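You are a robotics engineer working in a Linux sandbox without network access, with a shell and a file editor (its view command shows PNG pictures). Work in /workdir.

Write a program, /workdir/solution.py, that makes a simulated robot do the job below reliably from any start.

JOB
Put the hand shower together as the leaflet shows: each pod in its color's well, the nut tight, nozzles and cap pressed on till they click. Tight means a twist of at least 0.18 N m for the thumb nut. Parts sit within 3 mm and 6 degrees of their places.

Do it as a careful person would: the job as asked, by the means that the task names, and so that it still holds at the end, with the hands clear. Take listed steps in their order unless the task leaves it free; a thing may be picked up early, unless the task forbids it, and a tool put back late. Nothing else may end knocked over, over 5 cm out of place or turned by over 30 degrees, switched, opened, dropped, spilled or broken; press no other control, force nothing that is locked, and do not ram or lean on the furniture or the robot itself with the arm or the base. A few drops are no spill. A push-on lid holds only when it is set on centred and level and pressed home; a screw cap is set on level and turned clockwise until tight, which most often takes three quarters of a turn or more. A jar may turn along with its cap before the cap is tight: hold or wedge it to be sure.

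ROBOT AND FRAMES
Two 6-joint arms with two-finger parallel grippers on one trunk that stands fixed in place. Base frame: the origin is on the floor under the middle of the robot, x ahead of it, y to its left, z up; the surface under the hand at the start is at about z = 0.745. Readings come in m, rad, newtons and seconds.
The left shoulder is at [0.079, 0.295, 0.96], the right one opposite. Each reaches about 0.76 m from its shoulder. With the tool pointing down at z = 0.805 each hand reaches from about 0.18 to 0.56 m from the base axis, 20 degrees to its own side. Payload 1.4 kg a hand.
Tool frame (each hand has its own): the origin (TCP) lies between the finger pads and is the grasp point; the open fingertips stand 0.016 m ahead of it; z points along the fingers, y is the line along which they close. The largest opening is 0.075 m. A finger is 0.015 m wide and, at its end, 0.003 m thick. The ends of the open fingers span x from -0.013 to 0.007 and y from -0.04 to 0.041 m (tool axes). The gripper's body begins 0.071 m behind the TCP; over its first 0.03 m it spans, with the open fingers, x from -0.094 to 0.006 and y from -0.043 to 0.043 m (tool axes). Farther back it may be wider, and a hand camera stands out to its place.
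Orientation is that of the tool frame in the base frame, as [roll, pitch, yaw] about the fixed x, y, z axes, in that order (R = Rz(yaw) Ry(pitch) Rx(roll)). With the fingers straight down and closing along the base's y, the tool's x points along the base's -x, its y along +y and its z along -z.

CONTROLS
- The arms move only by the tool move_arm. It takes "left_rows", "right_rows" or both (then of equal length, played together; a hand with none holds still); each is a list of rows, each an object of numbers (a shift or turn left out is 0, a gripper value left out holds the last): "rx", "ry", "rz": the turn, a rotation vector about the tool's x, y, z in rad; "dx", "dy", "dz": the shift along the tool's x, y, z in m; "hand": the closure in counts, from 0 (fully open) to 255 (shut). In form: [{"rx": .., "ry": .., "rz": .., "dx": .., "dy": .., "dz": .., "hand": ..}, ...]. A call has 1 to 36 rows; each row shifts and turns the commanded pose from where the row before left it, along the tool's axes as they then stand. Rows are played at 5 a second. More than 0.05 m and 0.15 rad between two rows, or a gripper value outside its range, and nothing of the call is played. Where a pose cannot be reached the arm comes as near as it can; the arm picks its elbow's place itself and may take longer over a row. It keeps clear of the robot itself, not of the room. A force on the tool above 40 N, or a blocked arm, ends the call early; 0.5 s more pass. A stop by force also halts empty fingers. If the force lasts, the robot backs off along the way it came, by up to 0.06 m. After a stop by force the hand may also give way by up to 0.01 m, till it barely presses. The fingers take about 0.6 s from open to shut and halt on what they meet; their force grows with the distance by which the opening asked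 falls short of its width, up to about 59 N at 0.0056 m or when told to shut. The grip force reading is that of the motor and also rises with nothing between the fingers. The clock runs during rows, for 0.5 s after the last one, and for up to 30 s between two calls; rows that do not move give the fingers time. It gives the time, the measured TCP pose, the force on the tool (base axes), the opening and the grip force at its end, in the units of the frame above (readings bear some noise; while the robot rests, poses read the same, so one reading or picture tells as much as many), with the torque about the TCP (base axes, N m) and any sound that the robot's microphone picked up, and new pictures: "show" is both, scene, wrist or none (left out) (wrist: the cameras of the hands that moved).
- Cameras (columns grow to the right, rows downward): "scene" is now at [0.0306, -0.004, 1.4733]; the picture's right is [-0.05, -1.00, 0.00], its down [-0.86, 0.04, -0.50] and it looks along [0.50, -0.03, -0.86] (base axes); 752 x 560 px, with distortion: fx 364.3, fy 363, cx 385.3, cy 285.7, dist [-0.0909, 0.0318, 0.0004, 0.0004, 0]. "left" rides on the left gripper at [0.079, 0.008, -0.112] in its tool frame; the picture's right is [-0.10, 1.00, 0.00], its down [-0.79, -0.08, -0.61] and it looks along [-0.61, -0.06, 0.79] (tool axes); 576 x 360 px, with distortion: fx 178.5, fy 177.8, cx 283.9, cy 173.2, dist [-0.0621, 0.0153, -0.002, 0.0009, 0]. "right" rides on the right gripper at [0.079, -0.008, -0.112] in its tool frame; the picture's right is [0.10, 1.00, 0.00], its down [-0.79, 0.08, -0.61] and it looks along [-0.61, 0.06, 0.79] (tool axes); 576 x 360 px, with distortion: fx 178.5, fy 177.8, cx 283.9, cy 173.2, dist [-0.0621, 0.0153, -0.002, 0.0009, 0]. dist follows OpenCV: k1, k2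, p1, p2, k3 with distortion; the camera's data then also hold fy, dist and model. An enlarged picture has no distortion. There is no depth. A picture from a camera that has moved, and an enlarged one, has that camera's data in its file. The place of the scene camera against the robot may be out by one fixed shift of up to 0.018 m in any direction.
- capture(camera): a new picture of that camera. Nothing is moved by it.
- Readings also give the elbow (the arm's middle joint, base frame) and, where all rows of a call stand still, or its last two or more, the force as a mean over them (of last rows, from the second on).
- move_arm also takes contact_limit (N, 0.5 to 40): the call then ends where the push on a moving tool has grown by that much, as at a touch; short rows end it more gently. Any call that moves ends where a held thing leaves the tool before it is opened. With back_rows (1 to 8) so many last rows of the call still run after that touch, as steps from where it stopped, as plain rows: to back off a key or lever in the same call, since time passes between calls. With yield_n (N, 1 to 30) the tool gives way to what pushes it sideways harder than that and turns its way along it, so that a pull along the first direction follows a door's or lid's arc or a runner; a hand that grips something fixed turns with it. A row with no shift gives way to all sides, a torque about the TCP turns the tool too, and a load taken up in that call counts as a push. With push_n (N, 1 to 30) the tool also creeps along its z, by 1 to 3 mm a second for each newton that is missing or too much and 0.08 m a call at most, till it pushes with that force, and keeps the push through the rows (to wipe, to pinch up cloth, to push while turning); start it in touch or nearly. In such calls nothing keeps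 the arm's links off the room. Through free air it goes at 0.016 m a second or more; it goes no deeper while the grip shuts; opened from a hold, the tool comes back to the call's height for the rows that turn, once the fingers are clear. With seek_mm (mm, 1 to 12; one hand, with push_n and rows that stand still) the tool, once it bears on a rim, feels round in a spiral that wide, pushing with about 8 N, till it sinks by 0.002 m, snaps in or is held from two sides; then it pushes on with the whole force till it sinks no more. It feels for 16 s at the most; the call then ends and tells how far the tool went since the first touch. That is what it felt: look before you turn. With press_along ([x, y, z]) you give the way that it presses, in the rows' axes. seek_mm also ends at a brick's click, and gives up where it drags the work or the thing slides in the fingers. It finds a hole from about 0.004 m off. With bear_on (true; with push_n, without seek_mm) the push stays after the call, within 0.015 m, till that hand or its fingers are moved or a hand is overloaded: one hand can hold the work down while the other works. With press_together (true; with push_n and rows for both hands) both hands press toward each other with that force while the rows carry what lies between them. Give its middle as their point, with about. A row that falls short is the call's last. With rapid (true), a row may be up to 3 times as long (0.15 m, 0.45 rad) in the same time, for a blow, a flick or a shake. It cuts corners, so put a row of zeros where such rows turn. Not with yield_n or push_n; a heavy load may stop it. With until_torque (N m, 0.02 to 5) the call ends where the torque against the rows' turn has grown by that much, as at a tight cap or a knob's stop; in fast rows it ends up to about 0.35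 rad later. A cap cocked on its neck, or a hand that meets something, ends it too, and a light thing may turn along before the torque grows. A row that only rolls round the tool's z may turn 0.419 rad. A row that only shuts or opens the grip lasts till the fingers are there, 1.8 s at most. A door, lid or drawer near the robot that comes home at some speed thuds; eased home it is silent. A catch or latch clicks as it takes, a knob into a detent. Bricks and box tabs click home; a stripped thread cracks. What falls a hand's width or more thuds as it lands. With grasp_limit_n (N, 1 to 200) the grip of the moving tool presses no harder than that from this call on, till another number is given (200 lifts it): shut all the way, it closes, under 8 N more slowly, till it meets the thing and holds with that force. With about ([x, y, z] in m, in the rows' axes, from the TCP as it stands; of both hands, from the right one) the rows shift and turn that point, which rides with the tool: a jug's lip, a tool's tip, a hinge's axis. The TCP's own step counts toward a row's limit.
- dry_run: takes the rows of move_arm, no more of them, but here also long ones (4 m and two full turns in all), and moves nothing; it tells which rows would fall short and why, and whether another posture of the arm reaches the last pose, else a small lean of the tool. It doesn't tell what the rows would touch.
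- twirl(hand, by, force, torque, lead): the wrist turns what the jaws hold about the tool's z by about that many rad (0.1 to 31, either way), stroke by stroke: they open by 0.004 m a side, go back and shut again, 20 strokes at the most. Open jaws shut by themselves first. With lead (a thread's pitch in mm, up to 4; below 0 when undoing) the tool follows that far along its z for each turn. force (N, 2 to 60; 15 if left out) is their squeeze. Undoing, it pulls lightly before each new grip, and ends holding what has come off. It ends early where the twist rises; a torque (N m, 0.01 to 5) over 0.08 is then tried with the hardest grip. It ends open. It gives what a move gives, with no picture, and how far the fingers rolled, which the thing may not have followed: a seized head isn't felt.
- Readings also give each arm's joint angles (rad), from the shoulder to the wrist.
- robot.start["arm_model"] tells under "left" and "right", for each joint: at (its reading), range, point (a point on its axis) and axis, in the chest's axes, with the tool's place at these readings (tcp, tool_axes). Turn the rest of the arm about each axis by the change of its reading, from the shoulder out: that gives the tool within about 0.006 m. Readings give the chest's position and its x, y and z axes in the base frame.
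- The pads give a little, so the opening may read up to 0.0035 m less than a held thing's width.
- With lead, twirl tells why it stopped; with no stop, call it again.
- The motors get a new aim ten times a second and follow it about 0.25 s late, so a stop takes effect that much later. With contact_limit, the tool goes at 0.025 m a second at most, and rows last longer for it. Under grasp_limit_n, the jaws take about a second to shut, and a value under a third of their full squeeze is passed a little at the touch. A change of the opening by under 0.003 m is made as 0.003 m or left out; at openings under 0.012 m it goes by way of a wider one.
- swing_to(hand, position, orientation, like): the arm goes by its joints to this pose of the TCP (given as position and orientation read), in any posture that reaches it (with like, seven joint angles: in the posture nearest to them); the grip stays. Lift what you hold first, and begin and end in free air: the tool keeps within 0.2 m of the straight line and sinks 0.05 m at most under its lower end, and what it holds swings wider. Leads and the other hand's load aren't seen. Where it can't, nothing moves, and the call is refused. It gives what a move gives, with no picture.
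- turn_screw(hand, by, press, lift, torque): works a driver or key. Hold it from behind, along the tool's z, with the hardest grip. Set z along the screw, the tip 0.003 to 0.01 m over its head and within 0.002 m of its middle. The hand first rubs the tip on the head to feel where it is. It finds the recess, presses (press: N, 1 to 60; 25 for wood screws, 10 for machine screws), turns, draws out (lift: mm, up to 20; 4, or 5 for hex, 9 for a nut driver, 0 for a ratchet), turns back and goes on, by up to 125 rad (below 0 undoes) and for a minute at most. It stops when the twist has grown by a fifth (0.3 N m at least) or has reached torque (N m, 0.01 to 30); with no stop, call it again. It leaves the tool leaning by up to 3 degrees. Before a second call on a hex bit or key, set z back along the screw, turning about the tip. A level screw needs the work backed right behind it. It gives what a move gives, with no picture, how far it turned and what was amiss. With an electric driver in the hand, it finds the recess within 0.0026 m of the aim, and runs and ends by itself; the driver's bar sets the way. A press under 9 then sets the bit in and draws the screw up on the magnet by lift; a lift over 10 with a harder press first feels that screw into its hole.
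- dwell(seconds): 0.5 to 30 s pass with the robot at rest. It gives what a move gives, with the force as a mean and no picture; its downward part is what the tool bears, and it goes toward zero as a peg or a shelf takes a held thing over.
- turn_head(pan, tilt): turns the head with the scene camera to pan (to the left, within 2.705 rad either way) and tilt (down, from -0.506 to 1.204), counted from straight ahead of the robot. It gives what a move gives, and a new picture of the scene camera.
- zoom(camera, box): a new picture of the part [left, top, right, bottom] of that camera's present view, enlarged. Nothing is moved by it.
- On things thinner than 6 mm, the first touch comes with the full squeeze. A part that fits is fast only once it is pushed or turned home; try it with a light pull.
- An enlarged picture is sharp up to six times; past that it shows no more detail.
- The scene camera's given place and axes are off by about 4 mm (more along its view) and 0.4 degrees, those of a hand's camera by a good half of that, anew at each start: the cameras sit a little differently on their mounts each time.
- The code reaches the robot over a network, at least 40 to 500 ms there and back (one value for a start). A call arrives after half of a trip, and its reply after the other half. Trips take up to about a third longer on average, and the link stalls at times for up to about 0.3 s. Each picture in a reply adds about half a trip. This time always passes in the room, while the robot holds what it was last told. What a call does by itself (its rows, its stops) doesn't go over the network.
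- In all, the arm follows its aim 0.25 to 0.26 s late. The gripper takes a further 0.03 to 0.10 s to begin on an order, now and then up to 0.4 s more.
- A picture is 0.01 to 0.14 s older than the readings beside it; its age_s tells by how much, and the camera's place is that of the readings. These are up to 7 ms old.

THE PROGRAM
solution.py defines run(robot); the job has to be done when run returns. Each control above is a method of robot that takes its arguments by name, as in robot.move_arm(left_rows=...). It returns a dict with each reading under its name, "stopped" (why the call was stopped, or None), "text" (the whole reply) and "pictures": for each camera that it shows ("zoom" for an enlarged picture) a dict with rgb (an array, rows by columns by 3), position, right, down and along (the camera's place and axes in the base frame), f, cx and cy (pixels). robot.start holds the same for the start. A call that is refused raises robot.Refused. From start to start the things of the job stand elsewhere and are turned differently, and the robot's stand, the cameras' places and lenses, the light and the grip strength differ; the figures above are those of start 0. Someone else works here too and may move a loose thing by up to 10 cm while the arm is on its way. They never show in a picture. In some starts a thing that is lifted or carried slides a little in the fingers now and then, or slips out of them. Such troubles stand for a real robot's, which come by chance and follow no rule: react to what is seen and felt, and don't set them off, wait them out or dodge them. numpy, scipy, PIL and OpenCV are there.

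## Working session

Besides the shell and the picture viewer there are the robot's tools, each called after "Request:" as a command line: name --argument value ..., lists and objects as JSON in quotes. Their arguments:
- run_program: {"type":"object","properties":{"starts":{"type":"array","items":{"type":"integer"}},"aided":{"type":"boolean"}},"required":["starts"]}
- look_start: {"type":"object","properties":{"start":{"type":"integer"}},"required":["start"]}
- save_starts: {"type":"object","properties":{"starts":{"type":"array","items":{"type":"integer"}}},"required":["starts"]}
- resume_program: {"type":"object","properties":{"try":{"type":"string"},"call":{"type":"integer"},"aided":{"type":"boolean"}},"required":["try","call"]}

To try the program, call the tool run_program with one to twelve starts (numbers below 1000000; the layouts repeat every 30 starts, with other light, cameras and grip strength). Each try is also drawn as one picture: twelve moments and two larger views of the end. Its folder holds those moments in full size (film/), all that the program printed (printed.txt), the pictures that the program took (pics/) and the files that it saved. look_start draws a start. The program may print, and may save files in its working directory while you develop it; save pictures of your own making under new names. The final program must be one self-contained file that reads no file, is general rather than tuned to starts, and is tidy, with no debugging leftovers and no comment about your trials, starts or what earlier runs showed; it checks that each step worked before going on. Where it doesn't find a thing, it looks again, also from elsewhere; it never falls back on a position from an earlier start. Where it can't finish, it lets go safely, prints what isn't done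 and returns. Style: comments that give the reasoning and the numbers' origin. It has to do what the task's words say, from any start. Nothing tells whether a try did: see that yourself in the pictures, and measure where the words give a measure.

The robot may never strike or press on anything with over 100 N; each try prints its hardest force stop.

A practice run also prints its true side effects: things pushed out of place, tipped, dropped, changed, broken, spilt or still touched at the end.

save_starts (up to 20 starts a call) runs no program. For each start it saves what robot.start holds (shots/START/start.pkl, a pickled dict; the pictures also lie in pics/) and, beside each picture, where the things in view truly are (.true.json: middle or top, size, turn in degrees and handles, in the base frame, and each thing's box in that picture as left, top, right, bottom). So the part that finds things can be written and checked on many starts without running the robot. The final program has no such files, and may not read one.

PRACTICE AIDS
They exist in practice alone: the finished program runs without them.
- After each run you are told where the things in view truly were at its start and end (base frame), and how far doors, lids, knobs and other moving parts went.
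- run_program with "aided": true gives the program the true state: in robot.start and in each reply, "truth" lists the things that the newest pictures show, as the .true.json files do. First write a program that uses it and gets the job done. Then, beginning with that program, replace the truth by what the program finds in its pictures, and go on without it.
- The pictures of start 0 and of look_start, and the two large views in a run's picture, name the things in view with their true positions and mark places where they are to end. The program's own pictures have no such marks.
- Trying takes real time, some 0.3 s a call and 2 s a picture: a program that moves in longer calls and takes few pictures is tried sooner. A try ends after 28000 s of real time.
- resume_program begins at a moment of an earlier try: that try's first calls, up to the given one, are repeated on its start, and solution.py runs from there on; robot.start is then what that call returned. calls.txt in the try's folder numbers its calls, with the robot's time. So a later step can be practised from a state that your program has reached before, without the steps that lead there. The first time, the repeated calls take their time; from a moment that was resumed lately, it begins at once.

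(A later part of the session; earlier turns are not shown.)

```bash
cd /workdir && cat parts/40_arm.py parts/50_hand.py
```

```text
# ---------------------------------------------------------------- the arms

class Chain:
    """Kinematics of one arm, for many poses at once."""
    JOINTS = [0, 1, 3, 4, 5, 6]   # the third of the seven readings is no joint

    def __init__(self, start, side):
        model = start['arm_model'][side]
        chest = frame(start['chest position'], np.transpose(start['chest axes']))
        self.at, self.limits, point, axis = (np.array(model[key], float)[self.JOINTS]
                                             for key in ('at', 'range', 'point', 'axis'))
        # The elbow is straight at 0.24 rad; near there a millimetre swings the joints wildly.
        self.limits[2, 0] = 0.45
        self.point = apply(chest, point)
        self.axis = axis @ chest[:3, :3].T / np.linalg.norm(axis, axis=1, keepdims=True)
        axes = Rotation.from_matrix(np.transpose(model['tool_axes'])).as_matrix()
        self.tool = chest @ frame(model['tcp'], axes)
        self.hub = self.point[0, :2]

    def forward(self, q):
        """Tool poses (n x 4 x 4) and Jacobians (n x 6 x 6) for joint angles (n x 6)."""
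        q = np.atleast_2d(q)
        steps = np.tile(np.eye(4), (len(q), 6, 1, 1))
        turns = turn(((q - self.at)[..., None] * self.axis).reshape(-1, 3)).reshape(-1, 6, 3, 3)
        steps[..., :3, :3] = turns
        steps[..., :3, 3] = self.point - np.einsum('njab,jb->nja', turns, self.point)
        for joint in range(1, 6):
            steps[:, joint] = steps[:, joint - 1] @ steps[:, joint]
        axes = np.einsum('njab,jb->nja', steps[..., :3, :3], self.axis)
        points = np.einsum('njab,jb->nja', steps[..., :3, :3], self.point) + steps[..., :3, 3]
        poses = steps[:, 5] @ self.tool
        moves = np.cross(axes, poses[:, None, :3, 3] - points)
        return poses, np.concatenate([moves, axes], 2).transpose(0, 2, 1)

    def solve(self, poses):
        """Joint angles for poses, and the room (rad) to a limit; below 0, how far each falls short."""
        poses = np.reshape(poses, (-1, 4, 4))
        # Begin from the start's posture, elbow up and hand down, swung round toward the pose.
        q = np.tile(self.at, (len(poses), 1))
        out = poses[:, :2, 3] - self.hub
        swing = np.arctan2(out[:, 1], out[:, 0]) - bearing(self.point[3, :2] - self.hub)
        q[:, 0] += wrap(swing) * self.axis[0, 2]
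        q[:, 5] = 0
        for steps_left in range(25, -1, -1):
            now, jacobians = self.forward(q)
            miss = np.c_[poses[:, :3, 3] - now[:, :3, 3],
                         turn_vector(poses[:, :3, :3] @ now[:, :3, :3].transpose(0, 2, 1))]
            if np.abs(miss).max() < 1e-6 or not steps_left:
                break
            across = jacobians.transpose(0, 2, 1)
            step = np.linalg.solve(across @ jacobians + 1e-5 * np.eye(6), across @ miss[..., None])
            step = step[..., 0] / np.maximum(1, np.abs(step).max(1) / 0.5)
            q = np.clip(q + step, *self.limits.T)
        room = np.minimum(q - self.limits[:, 0], self.limits[:, 1] - q).min(1)
        short = np.abs(miss).max(1)
        return q, np.where(short < 1e-4, room, -short)


class Arm:
    """Moves one arm exactly, in spite of its soft joints and their friction.

    A joint rests until its aim is more than its `play` ahead of it, and then trails by that much.
    So every path is sent with each joint's play added in the direction in which it has to turn.
    """
    # Aim minus reading (rad) while a joint turns forward and backward; medians of many moves.
    PLAY = np.array([(5, 22, 8, 13, 11, 12), (-3, -28, -16, -10, -11, -11)]) * 1e-3
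    STIFFNESS = np.array([80, 80, 80, 10, 10, 10.0])     # N m / rad; measured by pressing
    SLUGGISH = np.array([0, 0, 0, 0.45, 0.45, 0.45])     # rows by which the soft joints trail the rest

    def __init__(self, robot, side):
        self.robot, self.side = robot, side
        self.chain = Chain(robot.start, side)
        self.read(robot.start)
        self.aim = self.q.copy()
        self.clicked = False

    def read(self, reply):
        self.reply = reply
        self.width = reply[self.side + '_width']
        self.force = np.array(reply[self.side + '_force'])
        self.twist = reply[self.side + '_wrist_torque'][2]
        self.pose = frame(reply[self.side + '_position'],
                          Rotation.from_euler('xyz', reply[self.side + '_orientation']).as_matrix())
        # The pose reads finer than the joint angles do, so it corrects them.
        q = np.array(reply[self.side + '_joint angles'])[Chain.JOINTS]
        (model,), (self.jacobian,) = self.chain.forward(q)
        miss = np.r_[self.pose[:3, 3] - model[:3, 3],
                     turn_vector(self.pose[:3, :3] @ model[:3, :3].T) / 2]
        self.q = q + np.linalg.lstsq(self.jacobian, miss, rcond=1e-3)[0]

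    def rates(self, point):
        """How a point that rides with the tool (tool frame) moves with each joint."""
        lever = self.pose[:3, :3] @ point
        return self.jacobian[:3] + np.cross(self.jacobian[3:].T, lever).T

    def send(self, aims, rest=0, hand=None, **options):
        """Play joint aims as rows, one each, and then `rest` rows that stand still."""
        poses = self.chain.forward(np.vstack([self.aim, aims]))[0]
        rows = []
        for before, after in zip(poses, poses[1:]):
            step = inverse(before) @ after
            shift, spin = step[:3, 3], turn_vector(step[:3, :3])
            pieces = int(max(norm(shift) / 0.049, norm(spin) / 0.148)) + 1
            for piece in range(pieces):
                along = turn(-spin * piece / pieces) @ shift / pieces
                rows.append(dict(zip(('dx', 'dy', 'dz', 'rx', 'ry', 'rz'),
                                     map(float, (*along, *spin / pieces)))))
        rows += [{} for _ in range(rest)]
        if hand is not None:
            rows[0]['hand'] = hand
        self.aim = np.atleast_2d(aims)[-1].copy()
        for first in range(0, len(rows), 36):
            self.read(self.robot.move_arm(**{self.side + '_rows': rows[first:first + 36]}, **options))
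            self.clicked |= any(word in str(self.reply.get('heard')) for word in ('snap', 'click'))
            stopped = self.reply['stopped']
            if stopped:
                self.anchor()
                raise Stopped(stopped)

    def anchor(self):
        """A stop of either arm changes the robot's aims; a swing on the spot makes one known again."""
        self.aim = self.q
        with contextlib.suppress(self.robot.Refused):
            self.read(self.robot.swing_to(
                hand=self.side, position=self.pose[:3, 3].tolist(), like=self.reply[self.side + '_joint angles'],
                orientation=Rotation.from_matrix(self.pose[:3, :3]).as_euler('xyz').tolist()))

    def leads(self, path):
        """The aims that make the joints follow a path."""
        aims, at, lead = [], self.q, np.clip(self.aim - self.q, *self.PLAY[::-1])
        for q in path:
            turning = np.abs(q - at) > 1e-3
            lead = np.where(turning, np.where(q > at, *self.PLAY), lead)
            at = np.where(turning, q, at)
            aims.append(at + lead)
        speed = np.gradient([self.q, *path, path[-1]], axis=0)[1:-1]
        speed[-1] = 0
        return aims + speed * self.SLUGGISH

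    def follow(self, path, settle=True, push=0.0, **options):
        """Follow a path of joint angles, pushing down with `push` (N) if something bears the hand.

        Settling aims at the middle of each joint's play in the end, so that none creeps on.
        """
        aims = self.leads(path) - push * self.chain.forward(path)[1][:, 2] / self.STIFFNESS
        tail = [aims[-1], aims[-1], path[-1] + self.PLAY.mean(0)] if settle else []
        self.send([*aims, *tail], **options)

    def between(self, start, end, pace=1.0):
        """A path straight through the joints' space that starts and ends softly.

        At pace 1 its fastest row is as long as a row may be.
        """
        first, last = self.chain.forward([start, end])[0]
        length = max(norm(last[:3, 3] - first[:3, 3]) / 0.045,
                     norm(turn_vector(last[:3, :3] @ first[:3, :3].T)) / 0.14)
        count = int(np.pi / 2 * length / pace) + 1
        share = (1 - np.cos(np.arange(1, count + 1) * np.pi / count)) / 2
        return start + share[:, None] * (end - start)

    def reach(self, poses):
        q, room = self.chain.solve(poses)
        if room.min() < -4 * MM:
            raise Trouble(f'the {self.side} arm cannot reach that far')
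        return q

    def straight(self, goals, step):
        """A path along straight lines from pose to pose, in rows of about `step`."""
        poses = []
        for start, end in zip([self.pose, *goals], goals):
            shift = end[:3, 3] - start[:3, 3]
            spin = turn_vector(end[:3, :3] @ start[:3, :3].T)
            count = int(max(norm(shift) / step, norm(spin) / 0.1)) + 1
            poses += [nudged(start, np.r_[shift, spin] * row / count) for row in range(1, count + 1)]
        return self.reach(poses)

    def relax(self):
        """Aim at where the joints are, so that the hand pushes on nothing."""
        self.send([self.q + self.PLAY.mean(0)])


# ---------------------------------------------------------------- a hand and its camera

def backed(poses, rise):
    """Tool poses drawn back along the fingers until they are `rise` higher."""
    along = poses[..., :3, 2]
    return shifted(poses, along * rise / along[..., 2:])


class Hand(Arm):
    """An arm with its gripper and camera.

    The tool truly lies some millimetres and degrees from where it is read, and the scene camera,
    which gives the parts' places, has errors of its own. All of that is kept as the hand's error,
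    and is estimated from how standing things look to the hand's camera.
    """
    TIP = np.array([1, 0, 15.5]) * MM    # between the fingertips, in the tool frame
    PADS = frame((1 * MM, 0, 10 * MM))   # where the pads bear on a part
    WIDEST = 75 * MM
    FOUND, SURE = 0.3, 0.42              # shares of a shape's edges that make a fit credible

    def __init__(self, robot, side):
        super().__init__(robot, side)
        self.lens = Lens(robot.start['pictures'][side])
        self.mount = self.given_mount = inverse(self.pose) @ self.lens.pose
        self.calibrated = False
        self.error = np.zeros(6)         # shift; turn about the arm's cross and long axes and about z
        self.doubt = np.diag([12 * MM, 12 * MM, 5 * MM, 3 * DEG, 3 * DEG, 3 * DEG]) ** 2
        self.looked_from, self.looked_under = self.q, self.force
        self.held = None
        self.grip = np.eye(4)            # pose of the held part in the tool frame

    def truly(self, pose, error):
        out = ray(bearing(pose[:2, 3] - self.chain.hub))
        spin = np.r_[error[3] * np.array([-out[1], out[0]]) + error[4] * out, error[5]]
        # The turn arises in the wrist, 0.2 m up the tool; the shift is that of an upright tool.
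        return nudged(pose, np.r_[error[:3] + np.cross(spin, 0.2 * (pose[:3, 2] + UP)), spin])

    @property
    def hub(self):
        return self.chain.hub + self.error[:2]

    @property
    def true(self):
        return self.truly(self.pose, self.error)

    def asked(self, poses):
        """What the readings have to say for the tool to be truly at these poses."""
        poses = np.reshape(poses, (-1, 4, 4))
        rough = [self.truly(pose, -self.error) for pose in poses]
        return np.array([pose @ inverse(self.truly(pose, self.error)) for pose in rough]) @ poses

    @property
    def carried(self):
        """Pose of the held part."""
        return self.true @ self.grip

    def skin(self, opening):
        """Points over the hand and what it holds, in the tool frame."""
        points = Fingers(opening).skin(self.mount)
        return np.vstack([points, apply(self.grip, self.held.shape.skin())]) if self.held else points

    # -- moving

    def move(self, *goals, step=8 * MM, **options):
        """Go to true poses, one after the other, along straight lines."""
        self.follow(self.straight(self.asked(goals), step), **options)

    def can_reach(self, poses):
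        return self.chain.solve(self.asked(poses))[1] > 0.03

    def raised(self, pose, rise):
        """A true pose lifted, and drawn in as far as the shorter reach up there demands."""
        inward = np.r_[ray(bearing(self.hub - pose[:2, 3])), 0]
        poses = [shifted(pose, UP * rise + inward * pull) for pull in np.arange(0, 0.2, 0.01)]
        return poses[np.argmax(self.can_reach(poses))]

    def lift(self, rise):
        self.move(self.raised(self.true, rise), step=12 * MM)

    def descend(self, above, goal, misses):
        """Come down to a pose, aiming off by the `misses` of earlier tries, and add this one's.

        A short correction would drown in the joints' friction, so each try comes from `above`.
        """
        bias = sum((miss / (count + 1.5) for count, miss in enumerate(misses)), np.zeros(3))
        self.move(above, shifted(goal, bias.clip(-4 * MM, 4 * MM)), step=7 * MM)
        misses.append(goal[:3, 3] - self.true[:3, 3])

    def wrist_turn(self, shift, point, roll=0.0):
        """The turn of the wrist's joints that shifts a point of the tool along the table."""
        rates = self.rates(point)[:2]
        return np.r_[0, 0, 0, np.linalg.solve(rates[:, 3:5], shift - roll * rates[:, 5]), roll]

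    def inch(self, shift, point):
        """Shift a point that rides with the tool along the table, to about half a millimetre.

        The big joints stick and then jump by millimetres, so the two wrist joints do it alone.
        A dying shake leaves them in the middle of their play.
        """
        middle = self.q + self.wrist_turn(shift, point) + self.PLAY.mean(0)
        shake = np.linspace(32e-3, 7e-3, 11) * (-1) ** np.arange(11)
        self.send([*middle + np.outer(shake, (0, 0, 0, 1, 1, 0)), middle], rest=1)

    def drift(self, point):
        """How far a point of the tool moves along the table for each unit that a dip lowers it."""
        rate = self.rates(point)[:, 1]
        return rate[:2] / -rate[2]

    def dip(self, depth, point):
        """Lower a point by the shoulder alone: however it sticks, the point keeps to a known line."""
        aim = self.aim.copy()
        aim[1] = max(aim[1], self.q[1] + self.PLAY[0, 1]) + depth / -self.rates(point)[2, 1]
        self.send(np.linspace(self.aim, aim, 6)[1:], rest=2)

    def stir(self, shift, point, radius, wiggle=0.0):
        """Work a part that rests on a rim toward its hole, which seems to be `shift` away.

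        The wrist's aim spirals round that place. Friction lets the part trail the aim as on a
        leash, so it is first drawn to the middle and then swept round it. Meanwhile it is rolled
        to and fro by `wiggle`.
        """
        middle = self.aim + self.wrist_turn(shift, point)
        self.send([middle + self.wrist_turn(radius * (0.5 + row / 40) * ray(row * np.pi / 4), point,
                                            wiggle * np.sin(row * np.pi / 5))
                   for row in range(21)] + [middle], rest=1)

    def press(self, force):
        """Push straight down with `force` (N): each joint is aimed beyond where it is by its load."""
        bend = self.jacobian[2] * -force / self.STIFFNESS
        half = np.ptp(self.PLAY, axis=0) / 2
        aim = self.q + bend + self.PLAY.mean(0) + half * np.tanh(bend / half)
        self.send(np.linspace(self.aim, aim, 4)[1:], rest=2)

    def open(self, opening):
        counts = int(np.clip(round(255 * (1 - opening / self.WIDEST)), 0, 255))
        self.send([self.aim], hand=counts, grasp_limit_n=200)

    def shut(self):
        # Enough to press a nozzle home by friction, which takes 14 N.
        self.send([self.aim], hand=255, grasp_limit_n=40)

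    def spans(self, kind):
        """Whether the opening is that of a kind of part; the pads give by up to 3.5 mm."""
        return abs(self.width / MM - kind.width) < 5

    # -- seeing

    def mistrust(self, aside, up, angle):
        self.doubt = self.doubt + np.diag([aside, aside, up, angle, angle, angle]) ** 2

    def look(self, points):
        """An enlarged picture round some points (base frame)."""
        # The errors change with posture and load, and a little with every move (the gears' backlash).
        moved = min(1.0, norm((self.q - self.looked_from)[1:5]))
        load = abs(self.force[2] - self.looked_under[2])
        self.mistrust((0.2 + 5 * moved) * MM, (0.3 + 3.5 * moved + 0.4 * load) * MM,
                      (0.05 + 0.7 * moved + 0.04 * load) * DEG)
        self.looked_from, self.looked_under = self.q, self.force
        box = self.lens.box(apply(inverse(self.true @ self.mount), points))
        picture = Picture(self.robot.zoom(camera=self.side, box=box)['pictures']['zoom'])
        self.pose = picture.pose @ inverse(self.given_mount)
        return picture

    def calibrate(self):
        """Find how the camera sits on its mount from how it sees the open fingers."""
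        self.open(self.WIDEST)
        outline = Fingers(self.width).outline()
        picture = self.look(apply(self.true, outline.lines.reshape(-1, 3) * MM * (1, 1.1, 1)))
        match = picture.fit(outline, lambda x: inverse(nudged(self.mount, x)),
                            np.diag([2.5 * MM] * 3 + [0.25 * DEG] * 3) ** 2)
        if match.quality > self.FOUND:
            self.mount, self.calibrated = nudged(self.mount, match.x), True

    def screens(self, picture, with_held):
        """What the fingers and the held part hide: as a test for edge points and as a mask."""
        solids = [(Fingers(self.width), np.eye(4))]
        if with_held and self.held:
            solids.append((self.held.shape, self.grip))

        def hidden(pose, points):
            covered = np.zeros(len(points), bool)
            for solid, place in solids:
                from_camera = inverse(place) @ self.mount
                covered |= solid.hides(from_camera[:3, 3], apply(from_camera @ pose, points))
            return covered

        columns, rows = np.meshgrid(*(np.arange(1.5, size, 4) for size in picture.size))
        rays = (np.c_[columns.ravel(), rows.ravel()] - picture.centre) / picture.focal
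        mask = hidden(np.eye(4), 0.5 * np.c_[rays, np.ones(len(rays))]).reshape(rows.shape)
        mask = cv2.dilate(mask.astype(np.float32), np.ones((3, 3)))
        return hidden, cv2.resize(mask, tuple(picture.size))

    def match(self, picture, part, screens):
        """Fit a part on the table; the unknowns are its place and yaw, and this hand's errors."""
        cov = np.zeros((9, 9))
        cov[:3, :3] = np.diag([part.doubt, part.doubt, (6 if part.tilt else 3) * DEG]) ** 2
        cov[3:, 3:] = self.doubt

        def pose_of(x):
            return inverse(self.truly(self.pose, self.error + x[3:]) @ self.mount) @ part.corrected(x)

        # Work on the body can turn it by several degrees, which the coarse search does not cover.
        hops = np.outer((-10, -5, 5, 10), np.eye(9)[2]) * DEG if part.kind.symmetry else ()
        return picture.fit(part.shape, pose_of, cov, *screens, hops=hops)

    def measure(self, picture, part):
        """Correct a part's place and this hand's errors from a picture; tells if it was found."""
        match = self.match(picture, part, self.screens(picture, with_held=True))
        if match.quality < self.FOUND:
            return False
        part.xy, part.yaw, part.doubt = part.xy + match.x[:2], part.yaw + match.x[2], 1.5 * MM
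        self.error, self.doubt = self.error + match.x[3:], match.cov[3:, 3:]
        return True

    def recognise(self, picture, part):
        """Find which way up a small part lies; tells whether that is news."""
        kind, screens = part.kind, self.screens(picture, with_held=False)
        match, stance = self.match(picture, part, screens), part
        if match.quality < 0.7:
            rival, other = max(((self.match(picture, other, screens), other) for other in part.stances()),
                               key=lambda found: found[0].quality)
            if rival.quality > max(self.SURE, match.quality + 0.1):
                match, stance = rival, other
        tilt, yaw = stance.tilt, stance.yaw
        eye = inverse(match.pose)[:3, 3]
        end, height = ('top', kind.shape.rim()[1]) if eye[2] > 0 else ('foot', 0)
        if kind.pattern and match.quality > self.SURE and abs(eye[2] - height * MM) > 0.25 * norm(eye):
            # Three quarters or more on a patterned end; a third at the most on a plain one.
            if (picture.busyness(match.pose, height) > 0.55) != (end == kind.pattern):
                tilt, yaw = 180 - tilt, yaw + np.pi
        news = tilt != part.tilt or tilt % 180 and abs(wrap(yaw - part.yaw)) > 20 * DEG
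        part.tilt, part.yaw = tilt, yaw
        return bool(news)

    def feel(self, picture, doubt):
        """Fit the held part: corrects how it sits in the fingers. Tells if it was found."""
        screens = self.screens(picture, with_held=False)

        def search(doubt, swivel=0.0):
            # The pads centre the part and square it; it can slide and swivel between them.
            def grip(x):
                return nudged(self.PADS, x + (0, 0, 0, 0, swivel, 0)) @ inverse(self.PADS) @ self.grip

            cov = np.diag([doubt, 0.3 * doubt, doubt, 3 * doubt, 20 * doubt, 10 * doubt]) ** 2
            match = picture.fit(self.held.shape, lambda x: inverse(self.mount) @ grip(x), cov, *screens)
            return match.quality, grip(match.x)

        quality, grip = search(doubt)
        if quality < self.SURE:
            wide = max((search(4 * MM, swivel * DEG) for swivel in range(-60, 61, 12)),
                       key=lambda found: found[0])
            if wide[0] > max(self.SURE, quality + 0.1):
                quality, grip = wide
        if quality > self.FOUND:
            self.grip = grip
        return quality > self.FOUND

    def inspect(self, picture, body, seat, rest):
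        """Fit a part in its seat among the `rest`: its rise and turn there, or None if it is not seen."""
        to_camera = inverse(self.true @ self.mount)
        to_body = inverse(to_camera @ body.pose)
        behind_fingers, blind = self.screens(picture, with_held=False)

        def hidden(pose, points):
            return behind_fingers(pose, points) | rest.hides(to_body[:3, 3], apply(to_body @ pose, points))

        match = picture.fit(seat.kind.shape,
                            lambda x: to_camera @ nudged(seat.pose(body), np.r_[x[:3], 0, 0, x[3]]),
                            np.diag([0.4 * MM, 0.4 * MM, 3 * MM, 3 * DEG]) ** 2, hidden, blind)
        return match.x[2:] if match.quality > self.FOUND else None
```

```bash
cd /workdir && cat parts/60_table.py parts/70_plan.py parts/80_job.py
```

```text
# ---------------------------------------------------------------- what stands on the table

class Table:
    """The parts, the things that are none of our business, and the free room between them."""

    def __init__(self):
        self.body = None
        self.loose = []
        self.others = np.zeros((0, 5))
        self.inland = None       # map of the distance to the table's edge

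    def tubes(self, without=()):
        """Everything in the way as upright tubes: x, y, inner and outer radius, top (m)."""
        return np.vstack([self.others] + [part.tubes() for part in (self.body, *self.loose)
                                          if part and part not in without])

    def clearance(self, poses, skin, without=()):
        """For each tool pose, the least distance between the skin's points and anything standing."""
        tubes = self.tubes(without)
        extent = np.linalg.norm(skin, axis=1).max() + 0.04
        gaps = []
        for pose in np.reshape(poses, (-1, 4, 4)):
            near = tubes[np.linalg.norm(tubes[:, :2] - pose[:2, 3], axis=1) < extent + tubes[:, 3]]
            points = apply(pose, skin)[:, None]
            radius = np.linalg.norm(points[..., :2] - near[:, :2], axis=2)
            aside = np.maximum(radius - near[:, 3], near[:, 2] - radius)
            gaps.append(np.maximum(aside, points[..., 2] - near[:, 4]).min(initial=0.04))
        return np.array(gaps)

    def margin(self, points):
        """How far points (x, y) are from the table's edge."""
        cells = ((Overview.FAR_LEFT - points) / MM).astype(int)
        return self.inland[tuple(cells.clip(0, np.array(self.inland.shape) - 1).T)]


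# ---------------------------------------------------------------- choosing how to grip and go

def around(part_pose, kind, margin):
    """Points round a part, for framing it in a picture."""
    reach = kind.radius * MM + margin
    return apply(part_pose, [(*reach * ray(angle), z) for angle in np.arange(8) * np.pi / 4
                             for z in (0, kind.height * MM)])


class Planner:
    """Chooses hands, grips, paths and places by reach and clearance."""
    TILTS = np.array([0, 8, 16, 24, 32, 40, 46, 50, 53]) * DEG
    STEEPEST = 17 * DEG      # a part held more aslant than this is not fitted but gripped anew
    GAPE = 7 * MM            # between each pad and a part as the fingers go down round it
    RELEASE = 3.5 * MM       # and as they leave it
    OVER = 16 * MM           # height at which a hand or a held part arrives over its target

    def __init__(self, table, hands):
        self.table, self.hands = table, hands
        self.tried = []          # poses in which a hand has gone for a part

    def cost(self, hand, poses, high, skin, without, spare=1.0):
        """Cost of working at tool poses that are approached from `high`; inf where it cannot be."""
        cost = np.full(len(poses), np.inf)
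        over_table = (poses[:, 2, :3] @ skin[skin[:, 2] < 0].T).min(1) + poses[:, 2, 3] - TABLE
        if over_table.max() < 8 * MM:
            return cost
        out = poses[:, :3, 3] - (*hand.hub, 0)
        out *= (1, 1, 0) / np.linalg.norm(out[:, :2], axis=1, keepdims=True)
        # The pose has to stay in reach when the camera has corrected it by a centimetre.
        q, room = hand.chain.solve(hand.asked(shifted([poses, high], spare * 12 * MM * out)))
        room = room.reshape(2, -1).min(0)
        for i in np.flatnonzero((room > spare * 0.08) & (over_table > 8 * MM)):
            gap = self.table.clearance([poses[i], (poses[i] + high[i]) / 2], skin, without).min()
            if gap > spare * 1.5 * MM:
                cost[i] = (0.3 * abs(q[i, 5]) + 2 * max(0, 0.3 - room[i])
                           + 0.25 * max(0, 10 - gap / MM, 14 - over_table[i] / MM))
        return cost

    def grasp(self, part, yaw, tilt, side):
        """The tool's pose round a part; the fingers lean by `tilt` toward `yaw` from the part's."""
        kind = part.kind
        axes = turn(UP * (part.yaw + yaw)) @ turn((0, -tilt, 0)) @ DOWN
        tip = np.r_[part.xy, TABLE + kind.tip * MM]
        if part.tilt:
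            tip = apply(part.pose, kind.waist) + axes @ (Hand.TIP - Hand.PADS[:3, 3])
        # Leaning dips the corner of the fingertips, which lies 5.5 mm off their middle.
        tip[2] = max(tip[2], TABLE + (2.5 + 5.5 * max(0, np.sin(tilt))) * MM)
        return frame(tip + axes @ ((0, side * kind.offset * MM, 0) - Hand.TIP), axes)

    def approach(self, kind):
        """How far the fingers come down from where they first see a part."""
        return (max(kind.height, 26) - kind.tip) * MM + self.OVER

    def grasps(self, hand, part, spare=1.0):
        """Ways for a hand to take a part, cheapest first: (cost, yaw, tilt, side)."""
        kind = part.kind
        yaws, tilts = bearing(part.xy - hand.hub) - part.yaw + np.arange(-105, 106, 15) * DEG, self.TILTS
        if kind is SHOWER:
            # With the pads along the handle its weight cannot swivel the post between them.
            yaws = np.array([-90, 90]) * DEG
        if part.tilt:
            # The hand stands a part up by swinging from one lean to the opposite one.
            yaws, tilts = (0, np.pi) if part.tilt < 180 else yaws, np.r_[tilts, -37 * DEG, -40 * DEG]
        ways = list(itertools.product(yaws, tilts, (1, -1) if kind.offset else (1,)))
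        poses = np.array([self.grasp(part, *way) for way in ways])
        skin = Fingers(kind.width * MM + 2 * self.GAPE).skin(hand.mount)
        costs = self.cost(hand, poses, backed(poses, self.approach(kind)), skin, (part,), spare)
        sight_line = np.linspace(hand.mount[:3, 3], Hand.PADS[:3, 3], 12)
        for i in np.flatnonzero(np.isfinite(costs)):
            hidden = self.table.clearance(poses[i], sight_line, (part,))[0] < 0
            # If the part is still there, then that way of gripping it has failed.
            failed = sum(norm(pose[:3, 3] - poses[i, :3, 3]) < 0.02 and norm(pose - poses[i]) < 0.5
                         for pose in self.tried)
            costs[i] += abs(ways[i][1]) / DEG / 8 + 3 * hidden + failed
        return [(costs[i], *ways[i]) for i in np.argsort(costs) if np.isfinite(costs[i])]

    def setting(self, hand, part, grip, target, spare=1.0):
        """The cheapest way to set a held part on a target: cost and the part's yaw."""
        yaws = target.yaws
        poses = np.array([target.tool(part, grip, yaw, target.height) for yaw in yaws])
        skin = Fingers(part.kind.width * MM + 2 * self.RELEASE).skin(hand.mount)
        high = shifted(poses, UP * (target.over - target.height))
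        costs = self.cost(hand, poses, high, skin, (part,), spare)
        return costs.min(), yaws[costs.argmin()]

    def transfer(self, part, target, steepest=np.pi, spare=1.0):
        """The cheapest (hand, way of gripping) that takes a part to a target, or None."""
        options = [(cost, hand, way) for hand in self.hands
                   for cost, *way in self.grasps(hand, part, spare) if way[1] <= steepest]
        best, choice = np.inf, None
        for cost, hand, way in sorted(options, key=lambda option: option[0]):
            if cost < best:
                grip = inverse(self.grasp(part, *way)) @ part.pose
                cost += self.setting(hand, part, grip, target)[0]
                if cost < best:
                    best, choice = cost, (hand, way)
        return choice

    def handy(self, kind, spot, tilt):
        """The yaws in which to lay a part down so that a hand can tip it further up from there."""
        def tips(yaw):
            return bool(self.transfer(Part(kind, spot, yaw, tilt), Target(spot, ROUND, 90 * (tilt > 95))))

        if tilt % 180:
            return ROUND[[tips(yaw) for yaw in ROUND]]
        return ROUND if not tilt or tips(0) else []

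    def fingertip(self, part, out, heading, tilt, roll):
        """The pose in which the shut fingers press on a part to drag it toward `heading`."""
        radius, height = part.kind.shape.rim() * MM
        # A small part is pressed behind its middle, lest it tip; a large one at its near edge.
        spot = -0.6 * radius * ray(heading) if radius < 20 * MM else (7 * MM - radius) * ray(out)
        axes = turn(UP * out) @ turn((0, -tilt, 0)) @ DOWN @ turn(UP * roll)
        corners = np.vstack(Fingers(0).pieces()[:-1]) @ axes.T
        return frame(np.r_[part.xy + spot, TABLE + height] - corners[corners[:, 2].argmin()], axes)

    def dragging(self, hand, part, length):
        """The cheapest way to drag a part inward: the arguments for `fingertip`, or None."""
        out = bearing(part.xy - hand.hub)
        tubes = self.table.tubes(without=(part,))

        def crowding(angle):
            path = part.xy - np.outer((0.3, 0.65, 1), length * ray(out + angle))
            gaps = np.linalg.norm(path[:, None] - tubes[:, :2], axis=2) - tubes[:, 3]
            return abs(angle) + 100 * max(0, (part.kind.radius + 20) * MM - gaps.min())

        heading = out + np.pi + min(np.arange(-60, 61, 15) * DEG, key=crowding)
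        # The fingers stand 44 mm off the wrist's axis, so a rolled hand reaches farther.
        ways = [(out, heading, tilt * DEG, roll * DEG)
                for tilt in (0, 20, 36, 44, 48, 52, 56, 60) for roll in (-90, -60, 0, 60, 90)]
        poses = np.array([self.fingertip(part, *way) for way in ways])
        ends = shifted(poses, np.r_[length * ray(heading), 0])
        costs = self.cost(hand, poses, ends, Fingers(0).skin(hand.mount), (part,), spare=0.3)
        costs += [way[2] for way in ways]
        return ways[costs.argmin()] if np.isfinite(costs.min()) else None

    def route(self, hand, goal):
        """A path to a true pose: the lowest one that passes well over everything."""
        skin = hand.skin(max(hand.width, 30 * MM))
        without = (hand.held,)
        ends = np.array([hand.true, goal])
        wanted = min(20 * MM, self.table.clearance(ends, skin, without).min() - 2 * MM)
        last = hand.reach(hand.asked(goal))[0]
        best, path = -np.inf, None
        for rise in (0, 0.025, 0.05, 0.08, 0.12, 0.17):
            stops = [hand.q]
            for end in ends:
                lift = ends[:, 2, 3].min() + rise - end[2, 3]
                if lift > 0:
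                    q, room = hand.chain.solve(hand.asked(hand.raised(end, lift)))
                    stops += list(q[room > 0])
            legs = list(zip(stops, stops[1:] + [last]))
            fine = np.vstack([hand.between(*leg, pace=0.3) for leg in legs])
            poses = [hand.truly(pose, hand.error) for pose in hand.chain.forward(fine)[0]]
            lowest = min(apply(pose, skin)[:, 2].min() for pose in poses) - TABLE
            gap = min(lowest + 10 * MM, self.table.clearance(poses, skin, without).min())
            if gap > best:
                best, path = gap, np.vstack([hand.between(*leg) for leg in legs])
            if gap >= wanted:
                break
        return path


@dataclass
class Target:
    """Where and how a part is to be set."""
    xy: np.ndarray
    yaws: np.ndarray         # that it may have there
    tilt: int = 0
    height: float = 0.0      # above the table
    over: float = 50 * MM    # height at which it arrives

    def tool(self, part, grip, yaw, height):
        """The pose of a tool that holds a part here; a lying one is rolled so that the hand is on top."""
        roll = -bearing(grip[2, :2]) if self.tilt % 180 else 0
        return (standing(self.xy, yaw, height) @ part.kind.resting(self.tilt * DEG)
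                @ frame(axes=turn(UP * roll)) @ inverse(grip))


# ---------------------------------------------------------------- looking round and moving parts

class Handler:
    """Finds, takes and sets down parts; one hand works at a time while the other waits aside."""

    def __init__(self, robot):
        self.robot = robot
        self.hands = [Hand(robot, side) for side in ('left', 'right')]
        self.table = Table()
        self.planner = Planner(self.table, self.hands)
        self.out = list(self.hands)      # hands that are over the table
        self.todo = list(ORDER)
        self.seats = []
        self.well_colours = None

    def travel(self, hand, goal):
        self.park(but=hand)
        if not self.out:
            hand.anchor()
        self.out = [hand]
        hand.follow(self.planner.route(hand, goal))

    def park(self, but=None):
        """Take hands aside, out of each other's way and of the scene camera's view."""
        for hand in [hand for hand in self.out if hand is not but]:
            outward = np.sign(hand.hub[1])
            rest = frame((*hand.hub + (0.07, outward * 0.2), TABLE + 0.235),
                         turn(UP * outward * 50 * DEG) @ DOWN)
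            hand.follow(self.planner.route(hand, rest))
            self.out.remove(hand)

    def overview(self, camera, lens, correction=np.eye(4)):
        """The table from a camera's present place, from tiles that are enlarged three times."""
        area = np.linspace(Overview.NEAR_RIGHT, Overview.FAR_LEFT, 5).T
        marks = [(x, y, TABLE) for x, y in itertools.product(*area)]
        pixels = lens.project(apply(inverse(lens.pose), marks)).clip(0, lens.size)
        size = lens.size / 3
        corners = [np.linspace(low, high - step, int(np.ceil((high - low) / step - 1e-6)))
                   for low, high, step in zip(pixels.min(0), pixels.max(0), size)]
        boxes = [np.r_[corner, corner + size].tolist() for corner in itertools.product(*corners)]
        return Overview([self.robot.zoom(camera=camera, box=box)['pictures']['zoom'] for box in boxes],
                        correction)

    def survey(self):
        """Look the table over until the body and the part that is next have been found."""
        table = self.table

        def has_next():
            return not self.todo or any(part.kind is self.todo[0] for part in table.loose)

        self.park()
        for pan in (0.0, 0.35, -0.35):
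            reply = self.robot.turn_head(pan=pan, tilt=0.95)
            view = self.overview('scene', Lens(reply['pictures']['scene']))
            found = view.find(self.todo, assembled(self.seats))
            table.body = next((part for part in found if part.kind is SHOWER), None)
            table.loose = [part for part in found if part is not table.body]
            if pan == 0:
                table.inland, table.others = view.ground(found)
            if table.body:
                self.well_colours = self.well_colours or view.well_colours(table.body)
                if has_next():
                    return
        if not table.body:
            raise Trouble('the body is not to be seen')
        # The hands' cameras see behind the things that hide a part from the head.
        for hand, aside in itertools.product(self.hands, (0.06, 0.3)):
            self.travel(hand, frame((0.36, np.sign(hand.hub[1]) * aside, TABLE + 0.2), DOWN))
            lens = Lens(self.robot.capture(camera=hand.side)['pictures'][hand.side])
            view = self.overview(hand.side, lens, hand.true @ hand.mount @ inverse(lens.pose))
            for part in view.find(self.todo, table.body.shape):
                if part.kind is self.todo[0] and norm(part.xy - table.body.xy) > 0.06:
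                    part.doubt = 12 * MM
                    return table.loose.append(part)
        raise Trouble(f'the {self.todo[0].name} is not to be seen')

    def sight(self, hand, part, doubt, any_way_up=False):
        """Measure a part on the table with a hand's camera; gives the picture."""
        part.doubt = max(part.doubt, doubt)
        margin = 3 * np.sqrt(part.doubt ** 2 + hand.doubt[0, 0]) + 8 * MM
        picture = hand.look(around(part.pose, part.kind, margin))
        news = any_way_up and part.kind.rests and hand.recognise(picture, part)
        if not hand.measure(picture, part):
            raise Trouble(f'the {part.kind.name} is not where it was')
        if news:
            raise Tipped(f'the {part.kind.name} lies {part.tilt} degrees from upright')
        return picture

    def check_hold(self, hand, picture=None):
        """Measure how the held part sits in the fingers; it must not have swivelled much."""
        kind, before = hand.held.kind, hand.grip
        if not hand.spans(kind):
            raise Trouble(f'the {kind.name} is not in the fingers')
        found = picture and hand.feel(picture, 0.7 * MM)
        found = found or hand.feel(hand.look(around(hand.carried, kind, 9 * MM)), 1.5 * MM)
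        if not found or lean(inverse(before) @ hand.grip) > 8 * DEG:
            raise Trouble(f'the {kind.name} has shifted in the fingers')

    def approach(self, hand, part, pose):
        """Bring the open fingers above a pose at a part, and measure the part."""
        self.travel(hand, backed(pose, self.planner.approach(part.kind)))
        if not hand.calibrated:
            hand.calibrate()
        hand.open(part.kind.width * MM + 2 * self.planner.GAPE)
        self.sight(hand, part, 5 * MM, any_way_up=True)

    def take(self, hand, part, way):
        kind, planner = part.kind, self.planner
        planner.tried.append(planner.grasp(part, *way))
        self.approach(hand, part, planner.tried[-1])
        goal, misses = planner.grasp(part, *way), []
        for back in (planner.approach(kind) - 8 * MM, *[12 * MM] * 5):
            hand.descend(backed(goal, back), goal, misses)
            self.sight(hand, part, 2.5 * MM)
            goal = planner.grasp(part, *way)
            miss = inverse(hand.true) @ goal
            across, along = miss[:2, 3], miss[2, 3]
            if norm(across) < 6 * MM and abs(along) < 2 * MM and lean(miss) < 1.5 * DEG:
                if norm(across) > 1.5 * MM:
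                    hand.inch(hand.true[:2, :2] @ across, Hand.TIP)
                # The pads overlap a nozzle's band by only 7 mm.
                if abs(goal[2, 3] - hand.true[2, 3]) < 2 * MM:
                    break
        hand.shut()
        hand.held, hand.grip = part, inverse(hand.true) @ part.pose
        hand.grip[1, 3] = -way[2] * kind.offset * MM
        hand.lift(45 * MM)
        self.check_hold(hand)

    def over(self, hand, target):
        """Carry the held part to above a target; gives the yaw that it is to have there."""
        for spare in (1, 0.1):
            cost, yaw = self.planner.setting(hand, hand.held, hand.grip, target, spare)
            if np.isfinite(cost):
                self.travel(hand, target.tool(hand.held, hand.grip, yaw, target.over))
                return yaw
        raise Trouble(f'the {hand.held.kind.name} cannot be set down as it is held')

    def let_go(self, hand):
        hand.relax()
        hand.open(hand.width + 2 * self.planner.RELEASE + 2 * MM)
        hand.held = None

    def put(self, hand, target):
        """Set the held part down on the table."""
        part = hand.held
        yaw = self.over(hand, target)
        hand.feel(hand.look(around(hand.carried, part.kind, 9 * MM)), 1.5 * MM)
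        hand.move(target.tool(part, hand.grip, yaw, 8 * MM), step=10 * MM, settle=False)
        hand.move(target.tool(part, hand.grip, yaw, -5 * MM), step=3 * MM, settle=False, rest=1)
        part.xy, part.tilt = apply(hand.carried, part.kind.waist)[:2], target.tilt
        part.yaw = bearing(hand.carried[:2, 2 if part.tilt % 180 else 0])
        self.let_go(hand)
        hand.lift(self.planner.approach(part.kind))
        self.sight(hand, part, 4 * MM, any_way_up=True)

    def free_spots(self, part, hands, keep_off=(), tilt=0):
        """Targets on free table where one of these hands, upright, can take a part; best first."""
        table = self.table
        spots = np.mgrid[0.2:0.56:0.015, -0.5:0.5:0.015].reshape(2, -1).T
        tubes = np.vstack([table.tubes(without=(part,)), *keep_off])
        gap = np.linalg.norm(spots[:, None] - tubes[:, :2], axis=2) - tubes[:, 3]
        gap = (gap - 25 * MM * (tubes[:, 4] > TABLE + 0.05)).min(1)
        gap = np.minimum(gap, table.margin(spots) + 10 * MM) - part.kind.radius * MM
        away = np.min([np.abs(np.linalg.norm(spots - hand.hub, axis=1) - 0.36) for hand in hands], axis=0)
        cost = (np.maximum(0, 0.045 - gap) * 10 + np.maximum(0, away - 0.07) * 5
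                + np.linalg.norm(spots - part.xy, axis=1))
        cost[gap < 18 * MM] = np.inf
        for _ in range(12):
            if np.isfinite(cost.min()):
                spot = spots[cost.argmin()]
                yaws = self.planner.handy(part.kind, spot, tilt)
                if len(yaws):
                    yield Target(spot, yaws, tilt)
                cost[np.linalg.norm(spots - spot, axis=1) < 0.04] = np.inf

    def shift(self, part, targets):
        """Move a part to the first of these targets that a hand can take it to; tells if one could."""
        for spare, target in ((spare, target) for target in targets for spare in (1, 0.3)):
            choice = self.planner.transfer(part, target, spare=spare)
            if choice:
                self.take(choice[0], part, choice[1])
                self.put(choice[0], target)
                return True
        return False

    def drag(self, part):
        """Draw a part that no grip reaches nearer, with the shut fingertips pressed on its top."""
        planner, length = self.planner, 70 * MM
        hand = min(self.hands, key=lambda hand: norm(part.xy - hand.hub))
        way = planner.dragging(hand, part, length)
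        if not way:
            raise Trouble(f'there is no way to move the {part.kind.name}')
        self.approach(hand, part, planner.fingertip(part, *way))
        hand.open(0)
        misses = []
        for _ in range(6):
            hover = shifted(planner.fingertip(part, *way), np.r_[-hand.drift(Hand.TIP), 1] * 7 * MM)
            hand.descend(backed(hover, 12 * MM), hover, misses)
            self.sight(hand, part, 2.5 * MM)
            miss = planner.fingertip(part, *way)[:3, 3] - hand.true[:3, 3]
            if norm(miss[:2] + miss[2] * hand.drift(Hand.TIP)) < 2 * MM:
                break
        for _ in range(3):
            # At this reach the shoulder sticks so hard that one dip may fall short.
            gap = hand.true[2, 3] - planner.fingertip(part, *way)[2, 3]
            if gap > 1.5 * MM:
                hand.dip(gap + 2 * MM, Hand.TIP)
        # The pads grip better than the table does, so a light push takes the part along.
        pull = np.r_[length * ray(way[1]), 0]
        hand.move(shifted(hand.true, pull), step=5 * MM, settle=False, push=2.5)
        part.xy = part.xy + pull[:2]
        hand.relax()
        hand.lift(35 * MM)
        self.sight(hand, part, 8 * MM, any_way_up=True)

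    def ferry(self, part, hands, keep_off=()):
        """Bring a part to stand upright on a free spot within easy reach of one of these hands."""
        for _ in range(5):
            # A hand tips a part by a quarter turn at most; failing that, it lays it more handily.
            tilts = [tilt for tilt in (0, *part.kind.rests) if 0 <= part.tilt - tilt < 95]
            if not any(self.shift(part, self.free_spots(part, hands, keep_off, tilt)) for tilt in tilts):
                self.drag(part)
            elif not part.tilt:
                return
        raise Trouble(f'the {part.kind.name} cannot be gripped')

    def withdraw(self):
        """After trouble: get the hands clear, and put back what one of them still holds."""
        for hand in self.out:
            part = hand.held
            if not part or hand.width < 4 * MM:
                self.let_go(hand)
            low = apply(hand.true, hand.skin(hand.width))[:, 2].min() - TABLE
            if low < 0.1:
                # Higher than the finished shower, whatever the hand was in or beside.
                hand.lift(0.105 - low)
            if hand.held:
                yaws = np.array([part.yaw]) if part.kind is SHOWER else ROUND
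                spots = [part.xy] + [target.xy for target in self.free_spots(part, [hand])]
                for tilt, spot in itertools.product((0, *part.kind.rests), spots):
                    target = Target(spot, yaws, tilt)
                    if np.isfinite(self.planner.setting(hand, part, hand.grip, target, 0.1)[0]):
                        return self.put(hand, target)
                raise Trouble(f'there is no place for the {part.kind.name}')
```

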